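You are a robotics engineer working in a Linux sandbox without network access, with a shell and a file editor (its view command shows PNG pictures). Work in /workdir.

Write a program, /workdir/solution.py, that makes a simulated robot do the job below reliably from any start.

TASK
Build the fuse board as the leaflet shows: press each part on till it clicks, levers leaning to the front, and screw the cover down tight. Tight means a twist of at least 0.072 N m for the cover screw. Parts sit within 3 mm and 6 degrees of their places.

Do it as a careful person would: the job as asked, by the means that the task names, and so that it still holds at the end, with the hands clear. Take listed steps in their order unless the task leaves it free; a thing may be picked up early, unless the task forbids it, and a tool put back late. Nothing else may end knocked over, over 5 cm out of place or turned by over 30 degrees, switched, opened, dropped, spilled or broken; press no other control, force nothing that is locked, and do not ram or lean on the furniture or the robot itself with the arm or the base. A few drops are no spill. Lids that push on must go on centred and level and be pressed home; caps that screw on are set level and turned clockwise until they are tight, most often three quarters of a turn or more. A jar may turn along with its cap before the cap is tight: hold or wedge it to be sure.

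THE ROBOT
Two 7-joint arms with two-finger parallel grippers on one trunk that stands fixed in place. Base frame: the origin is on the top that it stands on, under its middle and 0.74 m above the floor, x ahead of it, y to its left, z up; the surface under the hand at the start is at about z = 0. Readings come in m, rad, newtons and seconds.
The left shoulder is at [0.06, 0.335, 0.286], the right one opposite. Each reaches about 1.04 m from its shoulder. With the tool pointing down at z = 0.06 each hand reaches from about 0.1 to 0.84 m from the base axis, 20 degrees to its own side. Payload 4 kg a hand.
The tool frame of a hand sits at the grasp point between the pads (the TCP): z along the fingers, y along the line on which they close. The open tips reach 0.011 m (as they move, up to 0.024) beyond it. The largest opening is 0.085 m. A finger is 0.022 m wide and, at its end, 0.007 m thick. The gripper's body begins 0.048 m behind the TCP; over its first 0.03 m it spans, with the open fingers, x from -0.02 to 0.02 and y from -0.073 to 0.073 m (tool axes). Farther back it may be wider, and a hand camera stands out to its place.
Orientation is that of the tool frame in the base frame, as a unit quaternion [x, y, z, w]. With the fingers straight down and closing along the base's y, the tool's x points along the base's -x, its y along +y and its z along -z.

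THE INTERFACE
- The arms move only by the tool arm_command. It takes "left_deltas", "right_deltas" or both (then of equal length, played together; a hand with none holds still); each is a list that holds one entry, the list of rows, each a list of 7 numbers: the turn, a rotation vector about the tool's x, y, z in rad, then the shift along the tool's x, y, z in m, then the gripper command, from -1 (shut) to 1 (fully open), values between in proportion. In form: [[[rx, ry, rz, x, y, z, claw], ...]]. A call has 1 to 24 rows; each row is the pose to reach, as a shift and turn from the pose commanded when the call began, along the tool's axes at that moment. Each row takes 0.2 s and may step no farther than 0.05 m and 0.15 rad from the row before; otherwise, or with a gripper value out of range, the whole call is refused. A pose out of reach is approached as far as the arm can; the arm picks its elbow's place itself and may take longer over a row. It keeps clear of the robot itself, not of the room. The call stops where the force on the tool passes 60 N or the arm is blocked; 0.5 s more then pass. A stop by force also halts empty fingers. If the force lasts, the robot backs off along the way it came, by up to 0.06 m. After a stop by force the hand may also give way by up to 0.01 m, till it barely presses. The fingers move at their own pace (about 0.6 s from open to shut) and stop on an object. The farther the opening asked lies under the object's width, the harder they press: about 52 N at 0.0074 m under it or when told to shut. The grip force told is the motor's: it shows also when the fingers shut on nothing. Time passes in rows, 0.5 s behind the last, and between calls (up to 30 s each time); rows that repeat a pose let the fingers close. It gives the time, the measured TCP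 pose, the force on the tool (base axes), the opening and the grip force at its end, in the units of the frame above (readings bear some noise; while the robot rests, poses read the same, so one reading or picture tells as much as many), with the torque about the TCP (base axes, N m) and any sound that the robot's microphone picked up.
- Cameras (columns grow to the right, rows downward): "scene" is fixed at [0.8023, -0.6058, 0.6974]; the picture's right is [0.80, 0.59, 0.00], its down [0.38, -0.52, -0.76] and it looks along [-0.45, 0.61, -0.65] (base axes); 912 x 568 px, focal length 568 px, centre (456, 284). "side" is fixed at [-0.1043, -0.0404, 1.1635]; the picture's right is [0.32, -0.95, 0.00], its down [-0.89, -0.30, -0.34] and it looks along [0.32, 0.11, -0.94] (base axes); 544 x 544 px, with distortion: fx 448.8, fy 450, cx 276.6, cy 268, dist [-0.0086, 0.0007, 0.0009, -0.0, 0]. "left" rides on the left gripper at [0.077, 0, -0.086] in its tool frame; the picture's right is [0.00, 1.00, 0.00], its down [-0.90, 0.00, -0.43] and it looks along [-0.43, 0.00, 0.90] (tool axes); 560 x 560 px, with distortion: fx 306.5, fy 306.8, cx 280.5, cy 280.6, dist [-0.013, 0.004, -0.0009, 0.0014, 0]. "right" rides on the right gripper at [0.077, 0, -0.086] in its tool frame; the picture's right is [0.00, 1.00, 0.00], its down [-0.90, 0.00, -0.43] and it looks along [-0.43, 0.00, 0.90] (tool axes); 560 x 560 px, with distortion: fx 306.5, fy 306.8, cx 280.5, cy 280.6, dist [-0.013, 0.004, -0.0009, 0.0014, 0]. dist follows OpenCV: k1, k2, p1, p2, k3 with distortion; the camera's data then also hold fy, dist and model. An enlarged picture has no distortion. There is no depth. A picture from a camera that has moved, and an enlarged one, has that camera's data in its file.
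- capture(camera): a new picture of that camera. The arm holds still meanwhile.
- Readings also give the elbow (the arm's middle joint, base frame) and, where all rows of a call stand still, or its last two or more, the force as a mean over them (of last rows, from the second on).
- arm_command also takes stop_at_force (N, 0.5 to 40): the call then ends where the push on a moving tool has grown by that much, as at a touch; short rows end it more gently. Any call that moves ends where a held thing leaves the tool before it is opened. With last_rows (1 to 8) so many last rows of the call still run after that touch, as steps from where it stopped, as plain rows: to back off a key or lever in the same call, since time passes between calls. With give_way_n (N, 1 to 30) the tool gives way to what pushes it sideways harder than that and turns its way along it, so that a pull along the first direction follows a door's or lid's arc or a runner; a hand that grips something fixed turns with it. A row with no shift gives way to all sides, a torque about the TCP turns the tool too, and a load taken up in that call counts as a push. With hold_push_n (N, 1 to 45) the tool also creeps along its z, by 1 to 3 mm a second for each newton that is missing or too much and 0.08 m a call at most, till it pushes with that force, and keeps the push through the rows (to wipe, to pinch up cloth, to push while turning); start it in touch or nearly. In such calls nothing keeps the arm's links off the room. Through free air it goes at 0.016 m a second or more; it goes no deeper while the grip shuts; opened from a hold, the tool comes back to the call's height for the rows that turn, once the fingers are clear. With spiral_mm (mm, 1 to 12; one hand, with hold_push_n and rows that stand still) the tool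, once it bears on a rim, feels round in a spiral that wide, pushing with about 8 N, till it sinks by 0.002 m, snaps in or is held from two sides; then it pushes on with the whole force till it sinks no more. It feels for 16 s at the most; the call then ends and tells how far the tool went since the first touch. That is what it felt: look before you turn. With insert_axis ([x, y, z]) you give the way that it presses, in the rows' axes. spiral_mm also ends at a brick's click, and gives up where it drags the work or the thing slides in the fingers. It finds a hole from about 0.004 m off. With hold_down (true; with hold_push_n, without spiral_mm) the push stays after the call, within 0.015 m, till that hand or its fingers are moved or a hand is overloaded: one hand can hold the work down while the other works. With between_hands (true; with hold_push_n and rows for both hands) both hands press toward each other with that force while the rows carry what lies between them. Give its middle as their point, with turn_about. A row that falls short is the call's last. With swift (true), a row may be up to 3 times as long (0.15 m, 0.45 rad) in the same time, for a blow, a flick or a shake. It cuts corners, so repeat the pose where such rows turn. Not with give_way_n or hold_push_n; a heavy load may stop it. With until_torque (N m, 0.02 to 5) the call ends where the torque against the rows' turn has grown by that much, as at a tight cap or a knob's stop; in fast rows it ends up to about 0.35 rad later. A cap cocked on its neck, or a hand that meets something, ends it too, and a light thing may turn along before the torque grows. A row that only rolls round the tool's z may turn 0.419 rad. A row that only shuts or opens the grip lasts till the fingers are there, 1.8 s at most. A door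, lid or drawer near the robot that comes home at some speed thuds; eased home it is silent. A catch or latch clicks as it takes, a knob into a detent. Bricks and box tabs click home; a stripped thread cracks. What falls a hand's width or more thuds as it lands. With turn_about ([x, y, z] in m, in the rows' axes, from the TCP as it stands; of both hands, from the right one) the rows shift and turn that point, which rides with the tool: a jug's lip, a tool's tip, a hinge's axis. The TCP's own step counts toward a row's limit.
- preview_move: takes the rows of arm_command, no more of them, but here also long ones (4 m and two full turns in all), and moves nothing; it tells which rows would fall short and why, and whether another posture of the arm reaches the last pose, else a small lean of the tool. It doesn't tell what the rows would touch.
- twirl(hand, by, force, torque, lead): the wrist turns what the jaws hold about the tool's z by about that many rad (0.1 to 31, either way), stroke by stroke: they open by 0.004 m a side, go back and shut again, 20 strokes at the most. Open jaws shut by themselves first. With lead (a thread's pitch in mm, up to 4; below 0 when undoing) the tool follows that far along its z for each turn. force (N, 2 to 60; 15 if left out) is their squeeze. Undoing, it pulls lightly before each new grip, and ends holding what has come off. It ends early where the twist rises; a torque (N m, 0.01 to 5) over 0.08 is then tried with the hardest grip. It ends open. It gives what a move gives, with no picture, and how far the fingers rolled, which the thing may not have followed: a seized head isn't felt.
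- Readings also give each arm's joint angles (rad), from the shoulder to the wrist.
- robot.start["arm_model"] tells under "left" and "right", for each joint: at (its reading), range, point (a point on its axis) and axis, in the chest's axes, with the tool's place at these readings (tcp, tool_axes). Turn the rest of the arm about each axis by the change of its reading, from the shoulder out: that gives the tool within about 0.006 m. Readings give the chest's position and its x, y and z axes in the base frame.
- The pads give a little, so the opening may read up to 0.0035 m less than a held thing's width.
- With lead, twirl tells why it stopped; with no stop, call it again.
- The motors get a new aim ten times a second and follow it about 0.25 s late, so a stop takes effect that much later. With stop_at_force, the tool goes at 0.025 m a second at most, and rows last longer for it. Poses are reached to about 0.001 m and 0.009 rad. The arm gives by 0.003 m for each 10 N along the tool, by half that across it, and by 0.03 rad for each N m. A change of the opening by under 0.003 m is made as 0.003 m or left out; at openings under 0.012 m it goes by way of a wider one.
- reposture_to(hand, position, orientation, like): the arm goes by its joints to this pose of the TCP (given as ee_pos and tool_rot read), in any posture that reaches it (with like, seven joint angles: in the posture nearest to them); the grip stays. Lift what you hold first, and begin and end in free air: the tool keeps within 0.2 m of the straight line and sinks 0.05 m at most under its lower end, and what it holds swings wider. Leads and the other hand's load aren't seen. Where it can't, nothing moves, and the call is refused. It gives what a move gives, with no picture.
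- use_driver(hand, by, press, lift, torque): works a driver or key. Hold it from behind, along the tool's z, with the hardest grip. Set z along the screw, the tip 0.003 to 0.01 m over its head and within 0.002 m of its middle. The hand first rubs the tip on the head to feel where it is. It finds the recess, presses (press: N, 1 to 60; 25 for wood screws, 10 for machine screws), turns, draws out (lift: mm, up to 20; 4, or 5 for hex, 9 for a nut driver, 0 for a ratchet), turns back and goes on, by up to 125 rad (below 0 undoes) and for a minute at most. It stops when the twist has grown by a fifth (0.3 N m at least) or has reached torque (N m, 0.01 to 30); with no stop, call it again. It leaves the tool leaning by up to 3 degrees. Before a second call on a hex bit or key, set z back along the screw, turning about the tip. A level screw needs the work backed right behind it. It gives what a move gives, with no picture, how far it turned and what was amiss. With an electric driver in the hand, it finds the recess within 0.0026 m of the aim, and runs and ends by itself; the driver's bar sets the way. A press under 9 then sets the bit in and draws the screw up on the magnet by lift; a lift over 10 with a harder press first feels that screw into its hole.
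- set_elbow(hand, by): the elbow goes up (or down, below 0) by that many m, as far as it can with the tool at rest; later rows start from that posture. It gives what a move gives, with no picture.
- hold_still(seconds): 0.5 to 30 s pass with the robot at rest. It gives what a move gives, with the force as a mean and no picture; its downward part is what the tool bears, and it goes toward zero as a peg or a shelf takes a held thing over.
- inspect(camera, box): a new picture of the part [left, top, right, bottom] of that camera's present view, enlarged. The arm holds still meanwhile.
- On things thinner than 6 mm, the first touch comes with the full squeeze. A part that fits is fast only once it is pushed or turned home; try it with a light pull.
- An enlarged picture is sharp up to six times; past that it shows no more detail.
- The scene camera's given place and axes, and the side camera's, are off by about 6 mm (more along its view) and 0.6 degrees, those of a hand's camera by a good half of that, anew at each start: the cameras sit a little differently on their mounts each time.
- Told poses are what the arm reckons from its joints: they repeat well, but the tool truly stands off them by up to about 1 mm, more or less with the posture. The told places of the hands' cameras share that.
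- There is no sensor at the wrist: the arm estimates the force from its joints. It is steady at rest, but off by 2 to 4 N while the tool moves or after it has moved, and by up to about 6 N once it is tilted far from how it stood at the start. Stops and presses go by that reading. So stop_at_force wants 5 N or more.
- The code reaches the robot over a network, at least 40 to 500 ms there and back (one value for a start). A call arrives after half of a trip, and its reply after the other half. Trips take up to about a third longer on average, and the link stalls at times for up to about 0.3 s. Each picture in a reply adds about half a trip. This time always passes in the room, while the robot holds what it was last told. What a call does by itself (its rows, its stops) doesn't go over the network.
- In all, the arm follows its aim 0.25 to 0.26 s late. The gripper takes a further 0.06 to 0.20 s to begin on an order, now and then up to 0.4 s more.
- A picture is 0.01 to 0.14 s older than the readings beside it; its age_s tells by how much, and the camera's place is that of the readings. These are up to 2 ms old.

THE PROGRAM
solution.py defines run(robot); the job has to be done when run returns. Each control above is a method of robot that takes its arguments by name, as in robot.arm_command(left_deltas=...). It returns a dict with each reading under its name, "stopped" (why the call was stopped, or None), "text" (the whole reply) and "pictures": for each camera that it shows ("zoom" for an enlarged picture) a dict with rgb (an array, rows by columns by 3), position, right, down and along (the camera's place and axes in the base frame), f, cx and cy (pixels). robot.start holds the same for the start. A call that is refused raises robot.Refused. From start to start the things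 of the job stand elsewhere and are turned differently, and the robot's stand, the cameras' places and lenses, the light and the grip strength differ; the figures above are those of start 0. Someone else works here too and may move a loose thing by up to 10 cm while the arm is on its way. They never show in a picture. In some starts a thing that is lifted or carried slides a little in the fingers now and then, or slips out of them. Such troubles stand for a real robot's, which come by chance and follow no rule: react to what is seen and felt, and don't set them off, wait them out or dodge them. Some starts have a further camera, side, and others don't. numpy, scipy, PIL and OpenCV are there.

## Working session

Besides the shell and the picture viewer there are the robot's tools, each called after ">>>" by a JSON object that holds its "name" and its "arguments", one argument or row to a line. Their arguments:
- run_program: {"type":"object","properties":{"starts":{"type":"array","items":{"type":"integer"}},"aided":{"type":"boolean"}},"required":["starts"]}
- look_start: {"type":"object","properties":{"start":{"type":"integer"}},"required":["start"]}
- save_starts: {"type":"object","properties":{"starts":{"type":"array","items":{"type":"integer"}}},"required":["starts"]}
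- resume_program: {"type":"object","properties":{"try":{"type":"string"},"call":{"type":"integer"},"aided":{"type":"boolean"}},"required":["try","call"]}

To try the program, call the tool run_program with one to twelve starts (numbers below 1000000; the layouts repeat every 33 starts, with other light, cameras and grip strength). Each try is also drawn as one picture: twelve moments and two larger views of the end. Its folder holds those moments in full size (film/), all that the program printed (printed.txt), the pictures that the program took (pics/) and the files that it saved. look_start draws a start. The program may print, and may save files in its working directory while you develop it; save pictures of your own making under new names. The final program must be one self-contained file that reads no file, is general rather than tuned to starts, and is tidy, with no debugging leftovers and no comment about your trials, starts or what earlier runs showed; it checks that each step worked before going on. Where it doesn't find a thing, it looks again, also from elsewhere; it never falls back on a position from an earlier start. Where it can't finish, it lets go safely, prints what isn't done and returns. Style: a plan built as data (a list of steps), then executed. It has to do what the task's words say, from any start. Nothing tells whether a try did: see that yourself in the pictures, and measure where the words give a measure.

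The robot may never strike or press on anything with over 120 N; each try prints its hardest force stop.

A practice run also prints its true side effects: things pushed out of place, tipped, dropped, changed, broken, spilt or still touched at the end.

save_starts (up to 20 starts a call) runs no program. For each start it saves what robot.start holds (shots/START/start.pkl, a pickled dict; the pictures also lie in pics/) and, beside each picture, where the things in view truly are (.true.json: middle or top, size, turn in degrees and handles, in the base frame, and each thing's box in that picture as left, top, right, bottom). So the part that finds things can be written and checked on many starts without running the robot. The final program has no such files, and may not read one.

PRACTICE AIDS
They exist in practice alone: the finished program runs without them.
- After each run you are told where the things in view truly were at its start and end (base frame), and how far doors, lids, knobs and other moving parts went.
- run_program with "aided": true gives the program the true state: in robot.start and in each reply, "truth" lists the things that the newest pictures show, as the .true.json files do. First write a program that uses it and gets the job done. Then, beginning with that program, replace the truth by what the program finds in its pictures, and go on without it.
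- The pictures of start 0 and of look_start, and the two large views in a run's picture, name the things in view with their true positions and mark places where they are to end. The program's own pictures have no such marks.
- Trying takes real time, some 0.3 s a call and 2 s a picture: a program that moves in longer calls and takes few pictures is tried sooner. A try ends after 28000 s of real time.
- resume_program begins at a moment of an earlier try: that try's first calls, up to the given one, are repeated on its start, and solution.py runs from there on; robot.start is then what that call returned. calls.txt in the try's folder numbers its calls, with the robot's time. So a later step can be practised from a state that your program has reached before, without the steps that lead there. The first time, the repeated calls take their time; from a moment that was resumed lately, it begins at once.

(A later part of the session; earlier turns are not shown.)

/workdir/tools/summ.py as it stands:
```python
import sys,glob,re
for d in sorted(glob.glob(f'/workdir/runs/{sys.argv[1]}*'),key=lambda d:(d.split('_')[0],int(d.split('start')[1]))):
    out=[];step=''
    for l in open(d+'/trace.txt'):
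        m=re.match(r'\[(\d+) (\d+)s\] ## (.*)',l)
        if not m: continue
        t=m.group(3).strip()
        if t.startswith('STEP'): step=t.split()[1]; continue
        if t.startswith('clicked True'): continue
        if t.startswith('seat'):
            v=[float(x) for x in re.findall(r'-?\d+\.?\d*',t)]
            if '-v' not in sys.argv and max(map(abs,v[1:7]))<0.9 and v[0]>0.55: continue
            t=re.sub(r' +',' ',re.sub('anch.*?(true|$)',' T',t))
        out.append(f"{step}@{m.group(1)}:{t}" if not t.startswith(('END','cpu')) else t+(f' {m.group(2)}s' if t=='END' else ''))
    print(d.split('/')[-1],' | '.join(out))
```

>>> {"name": "run_program", "arguments": {
  "starts": [8,10,16,431,432,433,434,435,436,438],
  "aided": true
}}

```text
start 8: the program ran to its end; ended at 2197 s after 1157 calls; force stops 0; side effects: none; picture: runs/063_start8/film.png
truly, at the start (base frame, m): fuse board cover middle [0.395, 0.4, 0.025], turned -89.0 degrees; blank module middle [0.391, -0.177, 0.036], turned -89.0 degrees; green breaker middle [0.365, -0.098, 0.041], turned -87.0 degrees; yellow breaker middle [0.233, -0.327, 0.041], turned -88.0 degrees; grey breaker middle [0.232, -0.177, 0.041], turned -111.0 degrees; blue breaker middle [0.117, -0.038, 0.041], turned -101.0 degrees; purple breaker middle [0.237, -0.233, 0.041], turned -94.0 degrees; earth leakage trip middle [0.368, -0.278, 0.041], turned -83.0 degrees; surge module middle [0.367, -0.33, 0.037], turned -98.0 degrees; main isolator middle [0.12, -0.174, 0.018], turned 53.0 degrees; busbar middle [0.215, 0.459, 0.01], turned 9.0 degrees; green terminal bar middle [0.49, -0.314, 0.008], turned 157.0 degrees; blue terminal bar middle [0.474, -0.227, 0.008], turned -9.0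 degrees; cover screw middle [0.225, 0.342, 0.016], turned -90.0 degrees; cover screw middle [0.225, 0.298, 0.016], turned -90.0 degrees; leaflet middle [0.625, 0.086, 0.133], turned -91.0 degrees
truly, at the end (base frame, m): fuse board cover middle [0.315, 0.085, 0.065], turned -90.0 degrees; blank module middle [0.306, 0.175, 0.045], turned -90.0 degrees; green breaker middle [0.305, 0.157, 0.05], turned -90.0 degrees; yellow breaker middle [0.305, 0.139, 0.05], turned -90.0 degrees; grey breaker middle [0.306, 0.121, 0.05], turned -90.0 degrees; blue breaker middle [0.306, 0.103, 0.05], turned -90.0 degrees; purple breaker middle [0.305, 0.085, 0.05], turned -90.0 degrees; earth leakage trip middle [0.305, 0.058, 0.05], turned -90.0 degrees; surge module middle [0.305, 0.031, 0.046], turned -90.0 degrees; main isolator middle [0.306, 0.003, 0.05], turned -90.0 degrees; busbar middle [0.263, 0.112, 0.061], turned -90.0 degrees; green terminal bar middle [0.381, 0.143, 0.043], turned -90.0 degrees; blue terminal bar middle [0.381, 0.027, 0.043], turned 90.0 degrees; cover screw middle [0.316, -0.038, 0.069], turned -99.0 degrees

start 10: the program ran to its end; ended at 1997 s after 1145 calls; force stops 0; side effects: none; picture: runs/063_start10/film.png
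truly, at the start (base frame, m): fuse board cover middle [0.359, 0.484, 0.025], turned -93.0 degrees; blank module middle [0.294, -0.18, 0.036], turned -70.0 degrees; green breaker middle [0.133, -0.107, 0.041], turned -88.0 degrees; yellow breaker middle [0.083, -0.174, 0.041], turned -128.0 degrees; grey breaker middle [0.229, -0.263, 0.041], turned -86.0 degrees; blue breaker middle [0.238, -0.082, 0.041], turned -54.0 degrees; purple breaker middle [0.189, -0.158, 0.041], turned -104.0 degrees; earth leakage trip middle [0.193, -0.382, 0.018], turned -92.0 degrees; surge module middle [0.323, -0.301, 0.037], turned -91.0 degrees; main isolator middle [0.41, -0.139, 0.018], turned 150.0 degrees; busbar middle [0.029, 0.446, 0.01], turned -78.0 degrees; green terminal bar middle [0.478, -0.246, 0.008], turned 130.0 degrees; blue terminal bar middle [0.398, -0.044, 0.008], turned -165.0 degrees; cover screw middle [0.175, 0.392, 0.016], turned -90.0 degrees; cover screw middle [0.175, 0.348, 0.016], turned -90.0 degrees; leaflet middle [0.607, 0.121, 0.133], turned -91.0 degrees
truly, at the end (base frame, m): fuse board cover middle [0.266, 0.135, 0.065], turned -90.0 degrees; blank module middle [0.255, 0.225, 0.045], turned -90.0 degrees; green breaker middle [0.256, 0.207, 0.05], turned -90.0 degrees; yellow breaker middle [0.255, 0.189, 0.05], turned -90.0 degrees; grey breaker middle [0.256, 0.171, 0.05], turned -90.0 degrees; blue breaker middle [0.256, 0.153, 0.05], turned -90.0 degrees; purple breaker middle [0.256, 0.135, 0.05], turned -90.0 degrees; earth leakage trip middle [0.255, 0.108, 0.05], turned -90.0 degrees; surge module middle [0.256, 0.081, 0.046], turned -90.0 degrees; main isolator middle [0.256, 0.055, 0.05], turned -90.0 degrees; busbar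 middle [0.213, 0.162, 0.061], turned -90.0 degrees; green terminal bar middle [0.331, 0.193, 0.043], turned 90.0 degrees; blue terminal bar middle [0.331, 0.077, 0.043], turned -90.0 degrees; cover screw middle [0.265, 0.012, 0.069], turned -63.0 degrees; cover screw middle [0.265, 0.258, 0.069], turned 179.0 degrees

start 16: the program ran to its end; ended at 1827 s after 1182 calls; force stops 0; side effects: none; picture: runs/063_start16/film.png
truly, at the start (base frame, m): fuse board cover middle [0.902, -0.116, 0.025], turned 180.0 degrees; blank module middle [0.285, 0.055, 0.036], turned -179.0 degrees; green breaker middle [0.328, 0.1, 0.041], turned -173.0 degrees; yellow breaker middle [0.126, 0.016, 0.041], turned -178.0 degrees; grey breaker middle [0.183, 0.038, 0.041], turned 154.0 degrees; blue breaker middle [0.38, 0.045, 0.041], turned -178.0 degrees; purple breaker middle [0.242, 0.093, 0.041], turned -175.0 degrees; earth leakage trip middle [0.426, 0.04, 0.041], turned 1.0 degrees; surge module middle [0.154, -0.097, 0.037], turned -172.0 degrees; main isolator middle [0.437, 0.216, 0.018], turned -11.0 degrees; busbar middle [0.972, 0.027, 0.01], turned -1.0 degrees; green terminal bar middle [0.376, -0.132, 0.008], turned 6.0 degrees; blue terminal bar middle [0.237, -0.147, 0.008], turned 72.0 degrees; cover screw middle [0.842, 0.074, 0.016], turned -180.0 degrees; cover screw middle [0.798, 0.074, 0.016], turned -180.0 degrees; leaflet middle [0.572, -0.343, 0.133], turned 179.0 degrees
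truly, at the end (base frame, m): fuse board cover middle [0.586, -0.015, 0.065], turned -180.0 degrees; blank module middle [0.676, -0.005, 0.045], turned 180.0 degrees; green breaker middle [0.657, -0.005, 0.05], turned 180.0 degrees; yellow breaker middle [0.639, -0.005, 0.05], turned -180.0 degrees; grey breaker middle [0.621, -0.006, 0.05], turned -180.0 degrees; blue breaker middle [0.602, -0.006, 0.05], turned -180.0 degrees; purple breaker middle [0.585, -0.005, 0.05], turned -180.0 degrees; earth leakage trip middle [0.558, -0.005, 0.05], turned -180.0 degrees; surge module middle [0.531, -0.006, 0.046], turned 180.0 degrees; main isolator middle [0.504, -0.005, 0.05], turned 180.0 degrees; busbar middle [0.612, 0.037, 0.061], turned 180.0 degrees; green terminal bar middle [0.643, -0.082, 0.043], turned 0.0 degrees; blue terminal bar middle [0.527, -0.082, 0.043], turned 0.0 degrees; cover screw middle [0.708, -0.016, 0.069], turned 101.0 degrees; cover screw middle [0.462, -0.016, 0.069], turned -35.0 degrees

start 431: the program ran to its end; ended at 422 s after 167 calls; force stops 0; side effects: none; picture: runs/063_start431/film.png
truly, at the start (base frame, m): fuse board cover middle [0.412, 0.334, 0.025], turned -92.0 degrees; blank module middle [0.375, -0.196, 0.036], turned -75.0 degrees; green breaker middle [0.233, -0.275, 0.041], turned -100.0 degrees; yellow breaker middle [0.198, -0.434, 0.041], turned -94.0 degrees; grey breaker middle [0.213, -0.375, 0.041], turned -101.0 degrees; blue breaker middle [0.242, -0.199, 0.041], turned -108.0 degrees; purple breaker middle [0.188, -0.325, 0.041], turned -103.0 degrees; earth leakage trip middle [0.28, -0.537, 0.018], turned -150.0 degrees; surge module middle [0.348, -0.389, 0.037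], turned -57.0 degrees; main isolator middle [0.089, -0.132, 0.018], turned -78.0 degrees; busbar middle [0.107, 0.158, 0.01], turned 146.0 degrees; green terminal bar middle [0.645, -0.378, 0.008], turned 103.0 degrees; blue terminal bar middle [0.542, -0.357, 0.008], turned -10.0 degrees; cover screw middle [0.225, 0.242, 0.016], turned -90.0 degrees; cover screw middle [0.225, 0.198, 0.016], turned -90.0 degrees; leaflet middle [0.654, -0.06, 0.133], turned -92.0 degrees
truly, at the end (base frame, m): fuse board cover middle [0.412, 0.334, 0.025], turned -92.0 degrees; blank module middle [0.375, -0.196, 0.036], turned -75.0 degrees; green breaker middle [0.233, -0.275, 0.041], turned -100.0 degrees; yellow breaker middle [0.198, -0.434, 0.041], turned -94.0 degrees; grey breaker middle [0.213, -0.375, 0.041], turned -101.0 degrees; blue breaker middle [0.242, -0.199, 0.041], turned -108.0 degrees; purple breaker middle [0.188, -0.325, 0.041], turned -103.0 degrees; earth leakage trip middle [0.28, -0.537, 0.018], turned -150.0 degrees; surge module middle [0.348, -0.389, 0.037], turned -57.0 degrees; main isolator middle [0.089, -0.132, 0.018], turned -78.0 degrees; busbar middle [0.107, 0.158, 0.01], turned 146.0 degrees; green terminal bar middle [0.381, 0.043, 0.043], turned -90.0 degrees; blue terminal bar middle [0.382, -0.073, 0.044], turned 90.0 degrees; cover screw middle [0.225, 0.242, 0.016], turned -90.0 degrees; cover screw middle [0.225, 0.198, 0.016], turned -90.0 degrees
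STUCK it went wrong too often

start 432: the program ran to its end; ended at 2010 s after 1131 calls; force stops 0; side effects: none; picture: runs/063_start432/film.png
truly, at the start (base frame, m): fuse board cover middle [0.395, 0.533, 0.025], turned -98.0 degrees; blank module middle [0.304, 0.006, 0.036], turned -102.0 degrees; green breaker middle [0.224, -0.078, 0.041], turned -102.0 degrees; yellow breaker middle [0.244, -0.276, 0.041], turned -64.0 degrees; grey breaker middle [0.138, -0.168, 0.041], turned -63.0 degrees; blue breaker middle [0.156, 0.034, 0.041], turned -82.0 degrees; purple breaker middle [0.252, -0.166, 0.041], turned -69.0 degrees; earth leakage trip middle [0.5, -0.293, 0.018], turned -133.0 degrees; surge module middle [0.363, -0.221, 0.037], turned -85.0 degrees; main isolator middle [0.476, -0.136, 0.018], turned 134.0 degrees; busbar middle [0.158, 0.389, 0.01], turned -84.0 degrees; green terminal bar middle [0.417, -0.01, 0.008], turned -62.0 degrees; blue terminal bar middle [0.114, 0.178, 0.008], turned -103.0 degrees; cover screw middle [0.225, 0.442, 0.016], turned -90.0 degrees; cover screw middle [0.225, 0.398, 0.016], turned -90.0 degrees; leaflet middle [0.649, 0.211, 0.133], turned -88.0 degrees
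truly, at the end (base frame, m): fuse board cover middle [0.316, 0.185, 0.065], turned -90.0 degrees; blank module middle [0.305, 0.275, 0.045], turned -90.0 degrees; green breaker middle [0.305, 0.257, 0.05], turned -90.0 degrees; yellow breaker middle [0.305, 0.239, 0.05], turned -90.0 degrees; grey breaker middle [0.306, 0.221, 0.05], turned -90.0 degrees; blue breaker middle [0.305, 0.203, 0.05], turned -90.0 degrees; purple breaker middle [0.306, 0.185, 0.05], turned -90.0 degrees; earth leakage trip middle [0.305, 0.158, 0.05], turned -90.0 degrees; surge module middle [0.305, 0.13, 0.046], turned -90.0 degrees; main isolator middle [0.305, 0.103, 0.05], turned -90.0 degrees; busbar middle [0.263, 0.212, 0.061], turned -90.0 degrees; green terminal bar middle [0.381, 0.243, 0.043], turned 90.0 degrees; blue terminal bar middle [0.381, 0.127, 0.043], turned 90.0 degrees; cover screw middle [0.315, 0.062, 0.069], turned 98.0 degrees; cover screw middle [0.315, 0.308, 0.069], turned -127.0 degrees

start 433: the program ran to its end; ended at 2324 s after 1177 calls; force stops 0; side effects: none; picture: runs/063_start433/film.png
truly, at the start (base frame, m): fuse board cover middle [0.394, 0.519, 0.025], turned -83.0 degrees; blank module middle [0.457, 0.025, 0.036], turned -74.0 degrees; green breaker middle [0.128, -0.06, 0.041], turned -110.0 degrees; yellow breaker middle [0.141, -0.256, 0.041], turned -100.0 degrees; grey breaker middle [0.281, -0.232, 0.041], turned -107.0 degrees; blue breaker middle [0.251, -0.06, 0.041], turned -76.0 degrees; purple breaker middle [0.157, -0.144, 0.041], turned -91.0 degrees; earth leakage trip middle [0.013, -0.152, 0.018], turned 71.0 degrees; surge module middle [0.349, -0.182, 0.037], turned -84.0 degrees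; main isolator middle [0.364, -0.035, 0.018], turned -157.0 degrees; busbar middle [0.12, 0.44, 0.01], turned 68.0 degrees; green terminal bar middle [0.419, -0.258, 0.008], turned 169.0 degrees; blue terminal bar middle [0.561, -0.143, 0.008], turned 59.0 degrees; leaflet middle [0.629, 0.134, 0.133], turned -91.0 degrees; green screwdriver middle [0.466, 0.236, 0.015], turned -95.0 degrees
truly, at the end (base frame, m): fuse board cover middle [0.315, 0.185, 0.065], turned -90.0 degrees; blank module middle [0.305, 0.275, 0.045], turned -90.0 degrees; green breaker middle [0.306, 0.257, 0.05], turned -90.0 degrees; yellow breaker middle [0.305, 0.239, 0.05], turned -90.0 degrees; grey breaker middle [0.306, 0.221, 0.05], turned -90.0 degrees; blue breaker middle [0.306, 0.203, 0.05], turned -90.0 degrees; purple breaker middle [0.306, 0.185, 0.05], turned -90.0 degrees; earth leakage trip middle [0.305, 0.158, 0.05], turned -90.0 degrees; surge module middle [0.306, 0.131, 0.046], turned -90.0 degrees; main isolator middle [0.305, 0.104, 0.05], turned -90.0 degrees; busbar middle [0.263, 0.212, 0.061], turned -90.0 degrees; green terminal bar middle [0.381, 0.243, 0.043], turned -90.0 degrees; blue terminal bar middle [0.381, 0.127, 0.043], turned -90.0 degrees; cover screw middle [0.315, 0.062, 0.069], turned 102.0 degrees; cover screw middle [0.315, 0.308, 0.069], turned -121.0 degrees

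start 434: the program ran to its end; ended at 2162 s after 1050 calls; force stops 0; side effects: none; picture: runs/063_start434/film.png
truly, at the start (base frame, m): fuse board cover middle [0.385, 0.451, 0.025], turned -95.0 degrees; blank module middle [0.33, -0.196, 0.036], turned -87.0 degrees; green breaker middle [0.225, -0.174, 0.041], turned -56.0 degrees; yellow breaker middle [0.286, -0.351, 0.041], turned -64.0 degrees; grey breaker middle [0.277, -0.283, 0.041], turned -74.0 degrees; blue breaker middle [0.331, -0.132, 0.041], turned -121.0 degrees; purple breaker middle [0.227, -0.229, 0.041], turned -88.0 degrees; earth leakage trip middle [0.582, -0.257, 0.018], turned 129.0 degrees; surge module middle [0.391, -0.265, 0.037], turned -77.0 degrees; main isolator middle [0.11, -0.174, 0.018], turned -97.0 degrees; busbar middle [0.17, 0.4, 0.01], turned 177.0 degrees; green terminal bar middle [0.438, -0.131, 0.008], turned -86.0 degrees; blue terminal bar middle [0.499, -0.104, 0.008], turned 85.0 degrees; leaflet middle [0.645, 0.131, 0.133], turned -94.0 degrees; green screwdriver middle [0.491, 0.176, 0.015], turned -84.0 degrees
truly, at the end (base frame, m): fuse board cover middle [0.315, 0.085, 0.065], turned -90.0 degrees; blank module middle [0.306, 0.175, 0.045], turned -90.0 degrees; green breaker middle [0.306, 0.157, 0.05], turned -90.0 degrees; yellow breaker middle [0.306, 0.139, 0.05], turned -90.0 degrees; grey breaker middle [0.306, 0.121, 0.05], turned -90.0 degrees; blue breaker middle [0.306, 0.103, 0.05], turned -90.0 degrees; purple breaker middle [0.306, 0.085, 0.05], turned -90.0 degrees; earth leakage trip middle [0.305, 0.059, 0.05], turned -90.0 degrees; surge module middle [0.306, 0.031, 0.046], turned -90.0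 degrees; main isolator middle [0.305, 0.004, 0.05], turned -90.0 degrees; busbar middle [0.263, 0.112, 0.061], turned -90.0 degrees; green terminal bar middle [0.381, 0.143, 0.043], turned -90.0 degrees; blue terminal bar middle [0.381, 0.027, 0.043], turned -90.0 degrees; cover screw middle [0.325, -0.055, 0.079], turned -44.0 degrees
STUCK the second screw can't be found

start 435: the program ran to its end; ended at 2101 s after 1147 calls; force stops 0; side effects: none; picture: runs/063_start435/film.png
truly, at the start (base frame, m): fuse board cover middle [0.383, 0.41, 0.025], turned -89.0 degrees; blank module middle [0.335, -0.156, 0.036], turned -97.0 degrees; green breaker middle [0.219, -0.17, 0.041], turned -86.0 degrees; yellow breaker middle [0.184, -0.35, 0.041], turned -87.0 degrees; grey breaker middle [0.248, -0.28, 0.041], turned -115.0 degrees; blue breaker middle [0.146, -0.063, 0.041], turned -92.0 degrees; purple breaker middle [0.234, -0.21, 0.041], turned -93.0 degrees; earth leakage trip middle [0.48, -0.271, 0.018], turned -49.0 degrees; surge module middle [0.367, -0.268, 0.037], turned -99.0 degrees; main isolator middle [0.12, 0.011, 0.018], turned 137.0 degrees; busbar middle [0.215, 0.445, 0.01], turned 122.0 degrees; green terminal bar middle [0.091, -0.233, 0.008], turned 139.0 degrees; blue terminal bar middle [0.368, -0.415, 0.008], turned -60.0 degrees; leaflet middle [0.649, 0.038, 0.133], turned -89.0 degrees; green screwdriver middle [0.507, 0.106, 0.015], turned -95.0 degrees; leaflet middle [0.916, 0.085, 0.133], turned 90.0 degrees
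truly, at the end (base frame, m): fuse board cover middle [0.316, 0.085, 0.065], turned -90.0 degrees; blank module middle [0.306, 0.175, 0.045], turned -90.0 degrees; green breaker middle [0.306, 0.157, 0.05], turned -90.0 degrees; yellow breaker middle [0.305, 0.139, 0.05], turned -90.0 degrees; grey breaker middle [0.306, 0.121, 0.05], turned -90.0 degrees; blue breaker middle [0.306, 0.103, 0.05], turned -90.0 degrees; purple breaker middle [0.306, 0.085, 0.05], turned -90.0 degrees; earth leakage trip middle [0.305, 0.058, 0.05], turned -90.0 degrees; surge module middle [0.305, 0.031, 0.046], turned -90.0 degrees; main isolator middle [0.306, 0.004, 0.05], turned -90.0 degrees; busbar middle [0.263, 0.112, 0.061], turned -90.0 degrees; green terminal bar middle [0.381, 0.143, 0.043], turned 90.0 degrees; blue terminal bar middle [0.381, 0.027, 0.043], turned 90.0 degrees; cover screw middle [0.315, -0.038, 0.069], turned -79.0 degrees

start 436: the program ran to its end; ended at 2129 s after 1119 calls; force stops 0; side effects: none; picture: runs/063_start436/film.png
truly, at the start (base frame, m): fuse board cover middle [0.405, 0.391, 0.025], turned -87.0 degrees; blank module middle [0.311, -0.21, 0.036], turned -95.0 degrees; green breaker middle [0.212, -0.167, 0.041], turned -96.0 degrees; yellow breaker middle [0.218, -0.368, 0.041], turned -112.0 degrees; grey breaker middle [0.333, -0.336, 0.041], turned -82.0 degrees; blue breaker middle [0.359, -0.123, 0.041], turned -60.0 degrees; purple breaker middle [0.25, -0.272, 0.041], turned -88.0 degrees; earth leakage trip middle [0.088, -0.168, 0.018], turned -7.0 degrees; surge module middle [0.464, -0.32, 0.037], turned -104.0 degrees; main isolator middle [0.466, -0.212, 0.018], turned 153.0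 degrees; busbar middle [0.136, 0.513, 0.01], turned 64.0 degrees; green terminal bar middle [0.358, -0.273, 0.008], turned 9.0 degrees; blue terminal bar middle [0.479, -0.112, 0.008], turned -178.0 degrees; leaflet middle [0.631, 0.147, 0.133], turned -89.0 degrees; green screwdriver middle [0.483, 0.11, 0.015], turned -94.0 degrees
truly, at the end (base frame, m): fuse board cover middle [0.316, 0.084, 0.065], turned -90.0 degrees; blank module middle [0.306, 0.175, 0.045], turned -90.0 degrees; green breaker middle [0.306, 0.157, 0.05], turned -90.0 degrees; yellow breaker middle [0.305, 0.139, 0.05], turned -90.0 degrees; grey breaker middle [0.305, 0.121, 0.05], turned -90.0 degrees; blue breaker middle [0.306, 0.103, 0.05], turned -90.0 degrees; purple breaker middle [0.306, 0.085, 0.05], turned -90.0 degrees; earth leakage trip middle [0.305, 0.058, 0.05], turned -90.0 degrees; surge module middle [0.305, 0.031, 0.046], turned -90.0 degrees; main isolator middle [0.305, 0.005, 0.05], turned -90.0 degrees; busbar middle [0.263, 0.112, 0.061], turned -90.0 degrees; green terminal bar middle [0.381, 0.143, 0.043], turned 90.0 degrees; blue terminal bar middle [0.381, 0.027, 0.043], turned -90.0 degrees; cover screw middle [0.316, -0.038, 0.069], turned -98.0 degrees

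start 438: the program ran to its end; ended at 2248 s after 1137 calls; force stops 0; side effects: none; picture: runs/063_start438/film.png
truly, at the start (base frame, m): fuse board cover middle [0.376, 0.389, 0.025], turned -97.0 degrees; blank module middle [0.286, -0.17, 0.036], turned -98.0 degrees; green breaker middle [0.144, -0.145, 0.041], turned -122.0 degrees; yellow breaker middle [0.277, -0.391, 0.041], turned -124.0 degrees; grey breaker middle [0.154, -0.283, 0.041], turned -107.0 degrees; blue breaker middle [0.152, -0.014, 0.041], turned -123.0 degrees; purple breaker middle [0.14, -0.229, 0.041], turned -99.0 degrees; earth leakage trip middle [0.592, -0.304, 0.018], turned -65.0 degrees; surge module middle [0.35, -0.245, 0.037], turned -67.0 degrees; main isolator middle [0.464, -0.245, 0.018], turned 63.0 degrees; busbar middle [0.109, 0.149, 0.01], turned -91.0 degrees; green terminal bar middle [0.396, -0.139, 0.008], turned 17.0 degrees; blue terminal bar middle [0.39, -0.43, 0.008], turned -130.0 degrees; cover screw middle [0.225, 0.342, 0.016], turned -90.0 degrees; cover screw middle [0.225, 0.298, 0.016], turned -90.0 degrees; leaflet middle [0.637, 0.087, 0.133], turned -91.0 degrees
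truly, at the end (base frame, m): fuse board cover middle [0.315, 0.086, 0.065], turned -90.0 degrees; blank module middle [0.306, 0.175, 0.045], turned -90.0 degrees; green breaker middle [0.306, 0.157, 0.05], turned -90.0 degrees; yellow breaker middle [0.306, 0.139, 0.05], turned -90.0 degrees; grey breaker middle [0.306, 0.121, 0.05], turned -90.0 degrees; blue breaker middle [0.305, 0.103, 0.05], turned -90.0 degrees; purple breaker middle [0.305, 0.085, 0.05], turned -90.0 degrees; earth leakage trip middle [0.305, 0.059, 0.05], turned -90.0 degrees; surge module middle [0.306, 0.031, 0.046], turned -90.0 degrees; main isolator middle [0.306, 0.004, 0.05], turned -90.0 degrees; green terminal bar middle [0.381, 0.143, 0.043], turned -90.0 degrees; blue terminal bar middle [0.381, 0.027, 0.043], turned 90.0 degrees; cover screw middle [0.316, -0.038, 0.069], turned -110.0 degrees; cover screw middle [0.315, 0.208, 0.069], turned -122.0 degrees
```

```bash
cd /workdir; python tools/summ.py 063 | cut -c1-220; sed -n '/STEP 2/,$p' runs/063_start431/trace.txt | cut -c1-200 | head -120
```

```text
063_start8 1@88:FELL green bar 30 op 0.0 '' view 22 [-0.1 -1.2  1.1] {'size': [0.088, 0.016, 0.025]} | 1@88:INJECTED fall of green bar | 1@99:sits green bar True [ 0.1 -0.3  0.5] [ 0.9 -0.  -0.5] | 3@186:the isolator is 
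063_start10 11@562:FELL blank 40 op 0.0 '' view 121 [-3.2 -0.4 15. ] {'size': [0.018, 0.082, 0.072]} | 11@562:INJECTED fall of blank | 11@582:sits blank True [-2.5 -1.1 14.2] [-0.8  3.6  2.5] | 13@715:touched -0.8 | 13@7
063_start16 3@158:the isolator is not as it was | 3@162:the isolator is not as it was | 13@697:FELL cover 48 op 0.0 '' view 150 [-1.3 -0.7  0. ] {'size': [0.289, 0.199, 0.05]} | 13@697:INJECTED fall of cover | 13@711:sit
063_start431 2@131:the right arm was stopped: it fell short | 2@134:the right arm was stopped: it fell short | 2@137:the right arm was stopped: it fell short | 2@140:the right arm was stopped: it fell short | 2@143:the r
063_start432 13@688:touched -1.1 | 13@692:seat [0. 0. 0.] [0. 0. 0.] true [0.2 0.4 0. ] | 16@931:wound 75 max 0.60 | 16@932:tight at 0.52 N m | 17@1103:wound 75 max 0.44 | 17@1104:tight at 0.35 N m | END 2010s | cpu 222 
063_start433 13@708:touched -0.9 | 13@712:seat [0. 0. 0.] [0. 0. 0.] true [-0.3 -0.8 0. ] | 16@953:wound 75 max 0.44 | 16@954:tight at 0.38 N m | 17@1119:wound 75 max 0.45 | 17@1120:tight at 0.37 N m | END 2323s | cpu 23
063_start434 2@101:the hand met something over the blue bar | 2@107:the blue bar is not as it was | 5@294:the earth leakage trip can't be made out in the hand | 8@444:the grey breaker wasn't lifted: stopped in row 4 (lef
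063_start435 1@57:no way to take the green bar is found | 12@630:the fingers shut to 0 mm at the busbar | 13@716:touched -0.5 | 13@720:seat [0. 0. 0.] [0. 0. 0.] true [0.1 1. 0. ] | 16@954:wound 76 max 0.66 | 16@955:tigh
063_start436 13@678:touched 0.6 | 13@682:seat [0. 0. 0.] [0. 0. 0.] true [1.4 0.7 0. ] | 16@916:wound 76 max 0.49 | 16@917:tight at 0.40 N m | 17@1091:wound 75 max 0.59 | 17@1092:tight at 0.39 N m | END 2129s | cpu 232 w
063_start438 13@690:touched -0.2 | 13@694:seat [0. 0. 0.] [0. 0. 0.] true [-1.4 -0.2 0. ] | 16@752:the left arm was stopped: it fell short | 16@939:wound 77 max 0.85 | 16@940:tight at 0.78 N m | 17@1110:wound 76 max 0.51
[101 276s] ## STEP 2 press on the blue bar
[102 281s]   l mv 11  [547.8 318.1 408.5] F [-0.7  2.2  1.8] op 16.1 g 0.1 q [-0.2  0.1 -0.3  1.5  0.   1.1  0.3]
[103 283s]   l mv 6  [623.  448.2 536.2] F [-0.8  1.8  0.8] op 16.1 g 0.1
[104 287s]   r mv 11  [ 414.4 -152.8  159. ] F [ 0.3  2.3 -0.7] op 44.9 g 0.1 q [ 0.6  0.6 -0.5  1.8  0.8  1.2 -0.5]
[105 291s]   r mv 14  [ 569.1 -364.2   87.5] F [ 0.2  1.5 -1.9] op 44.9 g 0.1 q [-0.3  0.7 -0.3  1.6  0.3  0.9 -0.4]
[105 291s]   approach 0.5s ('right', 25, 0.0, 0)
[106 291s]   look right 25
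[106 291s]   find 0.3s blue bar:0.65@[ 541.5 -355.6    8. ]
[107 293s]   r mv 1  [ 569.1 -360.    85.6] F [ 1.6 -0.4 -2. ] op 44.9 g 0.0
[108 297s]   r mv 15 {'stop_at_force': 9} [ 568.8 -360.4   26.7] F [-0.1 -0.2 -0.7] op 44.9 g 0.0
[109 299s]   r mv 2  [ 568.9 -360.6   27.2] F [-0.4  0.1 -1.1] op 24.8 g 42.1
[110 301s]   r mv 5  [ 569.5 -360.3   86.7] F [ 1.2 -1.7 -2.5] op 24.8 g 43.0
[111 301s]   look right 26
[111 301s]   in hand 0.0s blue bar support 0.80 [-0.3  0.2  0.5] [-0.  -0.4 -0.1]
[112 306s]   r mv 14  [ 505.2 -143.8  185.7] F [ 1.6  0.4 -1.6] op 24.8 g 43.1 q [ 0.   0.4 -0.6  1.9  0.7  0.6  0.1]
[113 309s]   r mv 11  [446.1  74.4 212.8] F [ 0.2  1.5 -2.6] op 24.8 g 43.0 q [ 0.2  0.5 -0.9  1.9  1.1  0.5  0.8]
[114 311s]   r mv 3  [433.2 112.3 219.2] F [-1.3  0.4 -2.8] op 24.8 g 42.3
[115 314s]   l mv 13  [508.4 189.9 270.6] F [-0.5  1.1 -0.2] op 28.8 g 0.0 q [-0.4  0.8 -0.5  1.3 -0.5  1.6  0.7]
[116 316s]   r mv 1  [433.  111.9 218.6] F [-0.9  0.7 -4.1] op 24.8 g 42.5
[117 316s]   look right 27
[117 316s]   in hand 0.2s blue bar support 0.76 [-0.5  0.1  0.6] [ 0.  -0.  -0.2]
[118 316s]   look left 28
[119 318s]   l mv 1  [510.6 191.4 268.4] F [-0.3  0.5 -0.2] op 28.8 g 0.1
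[120 323s]   l mv 19 {'stop_at_force': 9} [481.  135.9 227.3] F [0.  0.2 0.5] op 28.8 g 0.0
[121 325s]   l mv 2  [481.3 135.9 227.4] F [0.6 0.1 0.5] op 8.7 g 43.0
[122 327s]   r mv 2  [433.1 112.  218.6] F [-1.   0.6 -3.4] op 44.9 g 0.0
[123 328s]   r mv 5  [407.8  78.9 281. ] F [-1.3  0.8 -2.2] op 44.9 g 0.0
[124 332s]   r mv 11  [ 604.  -146.5  337.7] F [ 0.8  0.8 -2.5] op 44.9 g 0.1 q [-0.2  0.4 -0.9  1.5  0.6  1.   0.6]
[125 336s]   r mv 11  [ 637.2 -405.9  495.3] F [-1.1  1.4 -0.9] op 44.9 g 0.0 q [-0.5  0.3 -0.6  1.1  0.3  1.3 -0. ]
[126 337s]   r mv 3  [ 622.9 -447.8  536. ] F [ 0.4  1.6 -0.7] op 44.9 g 0.1
[127 341s]   l mv 13  [381.8 -84.5 135.4] F [-0.1  1.3 -1.3] op 8.7 g 42.7 q [ 0.8  0.8 -0.3  1.2  0.4  1.4  0.4]
[128 341s]   look left 29
[128 341s]   in hand 0.3s blue bar support 0.76 [-0.2 -0.  -0.9] [ 0.1 -1.9  0. ]
[128 341s]   route 1.3s NONE
[128 341s]   route 1.2s NONE
[128 341s]   route 1.6s 49
[129 350s]   r mv 11  [409.3 -74.9 626.9] F [-2.5 -0.1 -2.7] op 84.9 g 0.0 q [-0.2 -0.1 -0.9  1.2  0.2  1.3  0.2]
[130 354s]   r mv 14  [190.6 -16.5 552.8] F [-1.6  1.5 -2.2] op 84.9 g 0.1 q [ 0.5 -0.3 -0.7  1.5  0.2  1.4  1.1]
[131 355s]   r mv 11  [194.  -18.9 542.6] F [-1.9  1.3 -0.2] op 84.9 g 0.1 q [ 0.5 -0.3 -0.8  1.5  0.3  1.4  1.1] right hand out of reach, approached as far as the arm can: row 1 (row 1: the arm would
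[131 355s] ##   the right arm was stopped: it fell short
[132 357s]   l mv 2  [381.8 -84.5 135.2] F [ 0.1  1.6 -1.4] op 8.7 g 42.7
[133 358s]   r mv 2  [193.8 -18.8 542.7] F [-1.8  1.4 -0.2] op 84.9 g 0.0
[134 360s]   r mv 12  [194.3 -19.6 542.6] F [-0.8  2.3 -0.8] op 84.9 g 0.0 q [ 0.5 -0.3 -0.8  1.5  0.3  1.4  1.1] right hand out of reach, approached as far as the arm can: row 1 (row 1: the arm would
[134 360s] ##   the right arm was stopped: it fell short
[135 361s]   l mv 2  [381.8 -84.5 135.2] F [ 0.   1.5 -1.5] op 8.7 g 42.6
[136 363s]   r mv 2  [194.4 -19.6 542.6] F [-0.7  2.4 -0.8] op 84.9 g 0.1
[137 365s]   r mv 12  [194.4 -19.6 542.6] F [-0.6  2.4 -0.7] op 84.9 g 0.0 q [ 0.5 -0.3 -0.8  1.5  0.3  1.4  1.1] right hand out of reach, approached as far as the arm can: row 1 (row 1: the arm would
[137 365s] ##   the right arm was stopped: it fell short
[138 366s]   l mv 2  [381.8 -84.5 135.2] F [ 0.2  1.5 -1.5] op 8.7 g 43.1
[139 368s]   r mv 2  [194.4 -19.6 542.6] F [-0.6  2.4 -0.8] op 84.9 g 0.0
[140 370s]   r mv 12  [194.4 -19.6 542.6] F [-0.7  2.5 -0.8] op 84.9 g 0.1 q [ 0.5 -0.3 -0.8  1.5  0.3  1.4  1.1] right hand out of reach, approached as far as the arm can: row 1 (row 1: the arm would
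[140 370s] ##   the right arm was stopped: it fell short
[141 371s]   l mv 2  [381.8 -84.5 135.2] F [ 0.1  1.6 -1.5] op 8.7 g 43.0
[142 372s]   r mv 2  [194.4 -19.6 542.6] F [-0.5  2.5 -0.9] op 84.9 g 0.2
[143 374s]   r mv 12  [194.4 -19.6 542.6] F [-0.5  2.5 -0.8] op 84.9 g 0.0 q [ 0.5 -0.3 -0.8  1.5  0.3  1.4  1.1] right hand out of reach, approached as far as the arm can: row 1 (row 1: the arm would
[143 374s] ##   the right arm was stopped: it fell short
[144 375s]   l mv 2  [381.8 -84.5 135.2] F [ 0.   1.5 -1.5] op 8.7 g 43.2
[145 377s]   r mv 2  [194.4 -19.6 542.6] F [-0.4  2.4 -0.9] op 84.9 g 0.0
[146 379s]   r mv 12  [194.4 -19.6 542.6] F [-0.5  2.4 -0.8] op 84.9 g 0.1 q [ 0.5 -0.3 -0.8  1.5  0.3  1.4  1.1] right hand out of reach, approached as far as the arm can: row 1 (row 1: the arm would
[146 379s] ##   the right arm was stopped: it fell short
[147 380s]   l mv 2  [381.8 -84.5 135.2] F [ 0.1  1.5 -1.6] op 8.7 g 42.7
[148 381s]   r mv 2  [194.4 -19.6 542.6] F [-0.5  2.6 -0.8] op 84.9 g 0.1
[149 383s]   r mv 12  [194.4 -19.6 542.6] F [-0.4  2.5 -0.7] op 84.9 g 0.1 q [ 0.5 -0.3 -0.8  1.5  0.3  1.4  1.1] right hand out of reach, approached as far as the arm can: row 1 (row 1: the arm would
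[149 383s] ##   the right arm was stopped: it fell short
[150 385s]   l mv 2  [381.8 -84.5 135.2] F [ 0.1  1.5 -1.5] op 8.7 g 43.2
[151 386s]   r mv 2  [194.4 -19.6 542.6] F [-0.5  2.5 -0.7] op 84.9 g 0.1
[152 388s]   r mv 12  [194.4 -19.6 542.6] F [-0.5  2.6 -0.7] op 84.9 g 0.1 q [ 0.5 -0.3 -0.8  1.5  0.3  1.4  1.1] right hand out of reach, approached as far as the arm can: row 1 (row 1: the arm would
[152 388s] ##   the right arm was stopped: it fell short
[153 389s]   l mv 2  [381.8 -84.5 135.2] F [ 0.1  1.5 -1.5] op 8.7 g 42.6
[154 391s]   r mv 2  [194.4 -19.6 542.6] F [-0.5  2.5 -0.7] op 84.9 g 0.0
[155 393s]   r mv 12  [194.4 -19.6 542.6] F [-0.6  2.5 -0.7] op 84.9 g 0.1 q [ 0.5 -0.3 -0.8  1.5  0.3  1.4  1.1] right hand out of reach, approached as far as the arm can: row 1 (row 1: the arm would
[155 393s] ##   the right arm was stopped: it fell short
[156 394s]   l mv 2  [381.8 -84.5 135.2] F [ 0.1  1.5 -1.5] op 8.7 g 42.3
[157 395s]   r mv 2  [194.4 -19.6 542.6] F [-0.4  2.7 -0.7] op 84.9 g 0.1
[158 397s]   r mv 12  [194.4 -19.6 542.6] F [-0.5  2.6 -0.8] op 84.9 g 0.0 q [ 0.5 -0.3 -0.8  1.5  0.3  1.4  1.1] right hand out of reach, approached as far as the arm can: row 1 (row 1: the arm would
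[158 397s] ##   the right arm was stopped: it fell short
[158 397s] ## STUCK it went wrong too often
[159 399s]   r mv 12  [194.4 -19.6 542.6] F [-0.5  2.6 -0.7] op 84.9 g 0.1 q [ 0.5 -0.3 -0.8  1.5  0.3  1.4  1.1] right hand out of reach, approached as far as the arm can: row 1 (row 1: the arm would
[160 401s]   r mv 12  [194.4 -19.6 542.6] F [-0.5  2.6 -0.8] op 84.9 g 0.1 q [ 0.5 -0.3 -0.8  1.5  0.3  1.4  1.1] right hand out of reach, approached as far as the arm can: row 1 (row 1: the arm would
[161 405s]   l mv 24 {'stop_at_force': 6} [381.7 -84.7  77.3] F [-1.3  2.4  1.8] op 8.7 g 42.6 stopped in row 17 (left hand): the force on the tool changed by as much as was asked; the commanded pose 
[162 407s]   l mv 2  [381.8 -84.6  77.2] F [-0.9  2.   0.7] op 85.1 g 0.0
[163 409s]   l mv 4  [381.4 -84.2 137.5] F [-0.7  2.1  0.3] op 85.1 g 0.2
[164 412s]   l mv 10  [524.5 228.1 371.4] F [-0.7  2.2  1. ] op 85.1 g 0.1 q [ 0.2  0.2 -0.1  1.5  0.2  1.2  0.2]
[165 416s]   l mv 8  [621.5 449.5 535.6] F [-1.2  3.2  1.2] op 85.1 g 0.0 q [-0.1  0.2  0.2  1.  -0.1  1.3  0. ]
[166 419s]   r mv 12  [ 452.3 -276.5  538.8] F [-0.4  2.8 -0.8] op 84.9 g 0.0 q [ 0.1 -0.3 -0.1  1.6  0.1  1.1  0.6]
[167 422s]   r mv 9  [ 622.5 -448.5  536.4] F [-0.9  2.2 -1.2] op 84.9 g 0.0 q [-0.1  0.2  0.2  1.  -0.1  1.3  0. ]
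[167 422s] ## cpu 88 wall 703 mem 369
```

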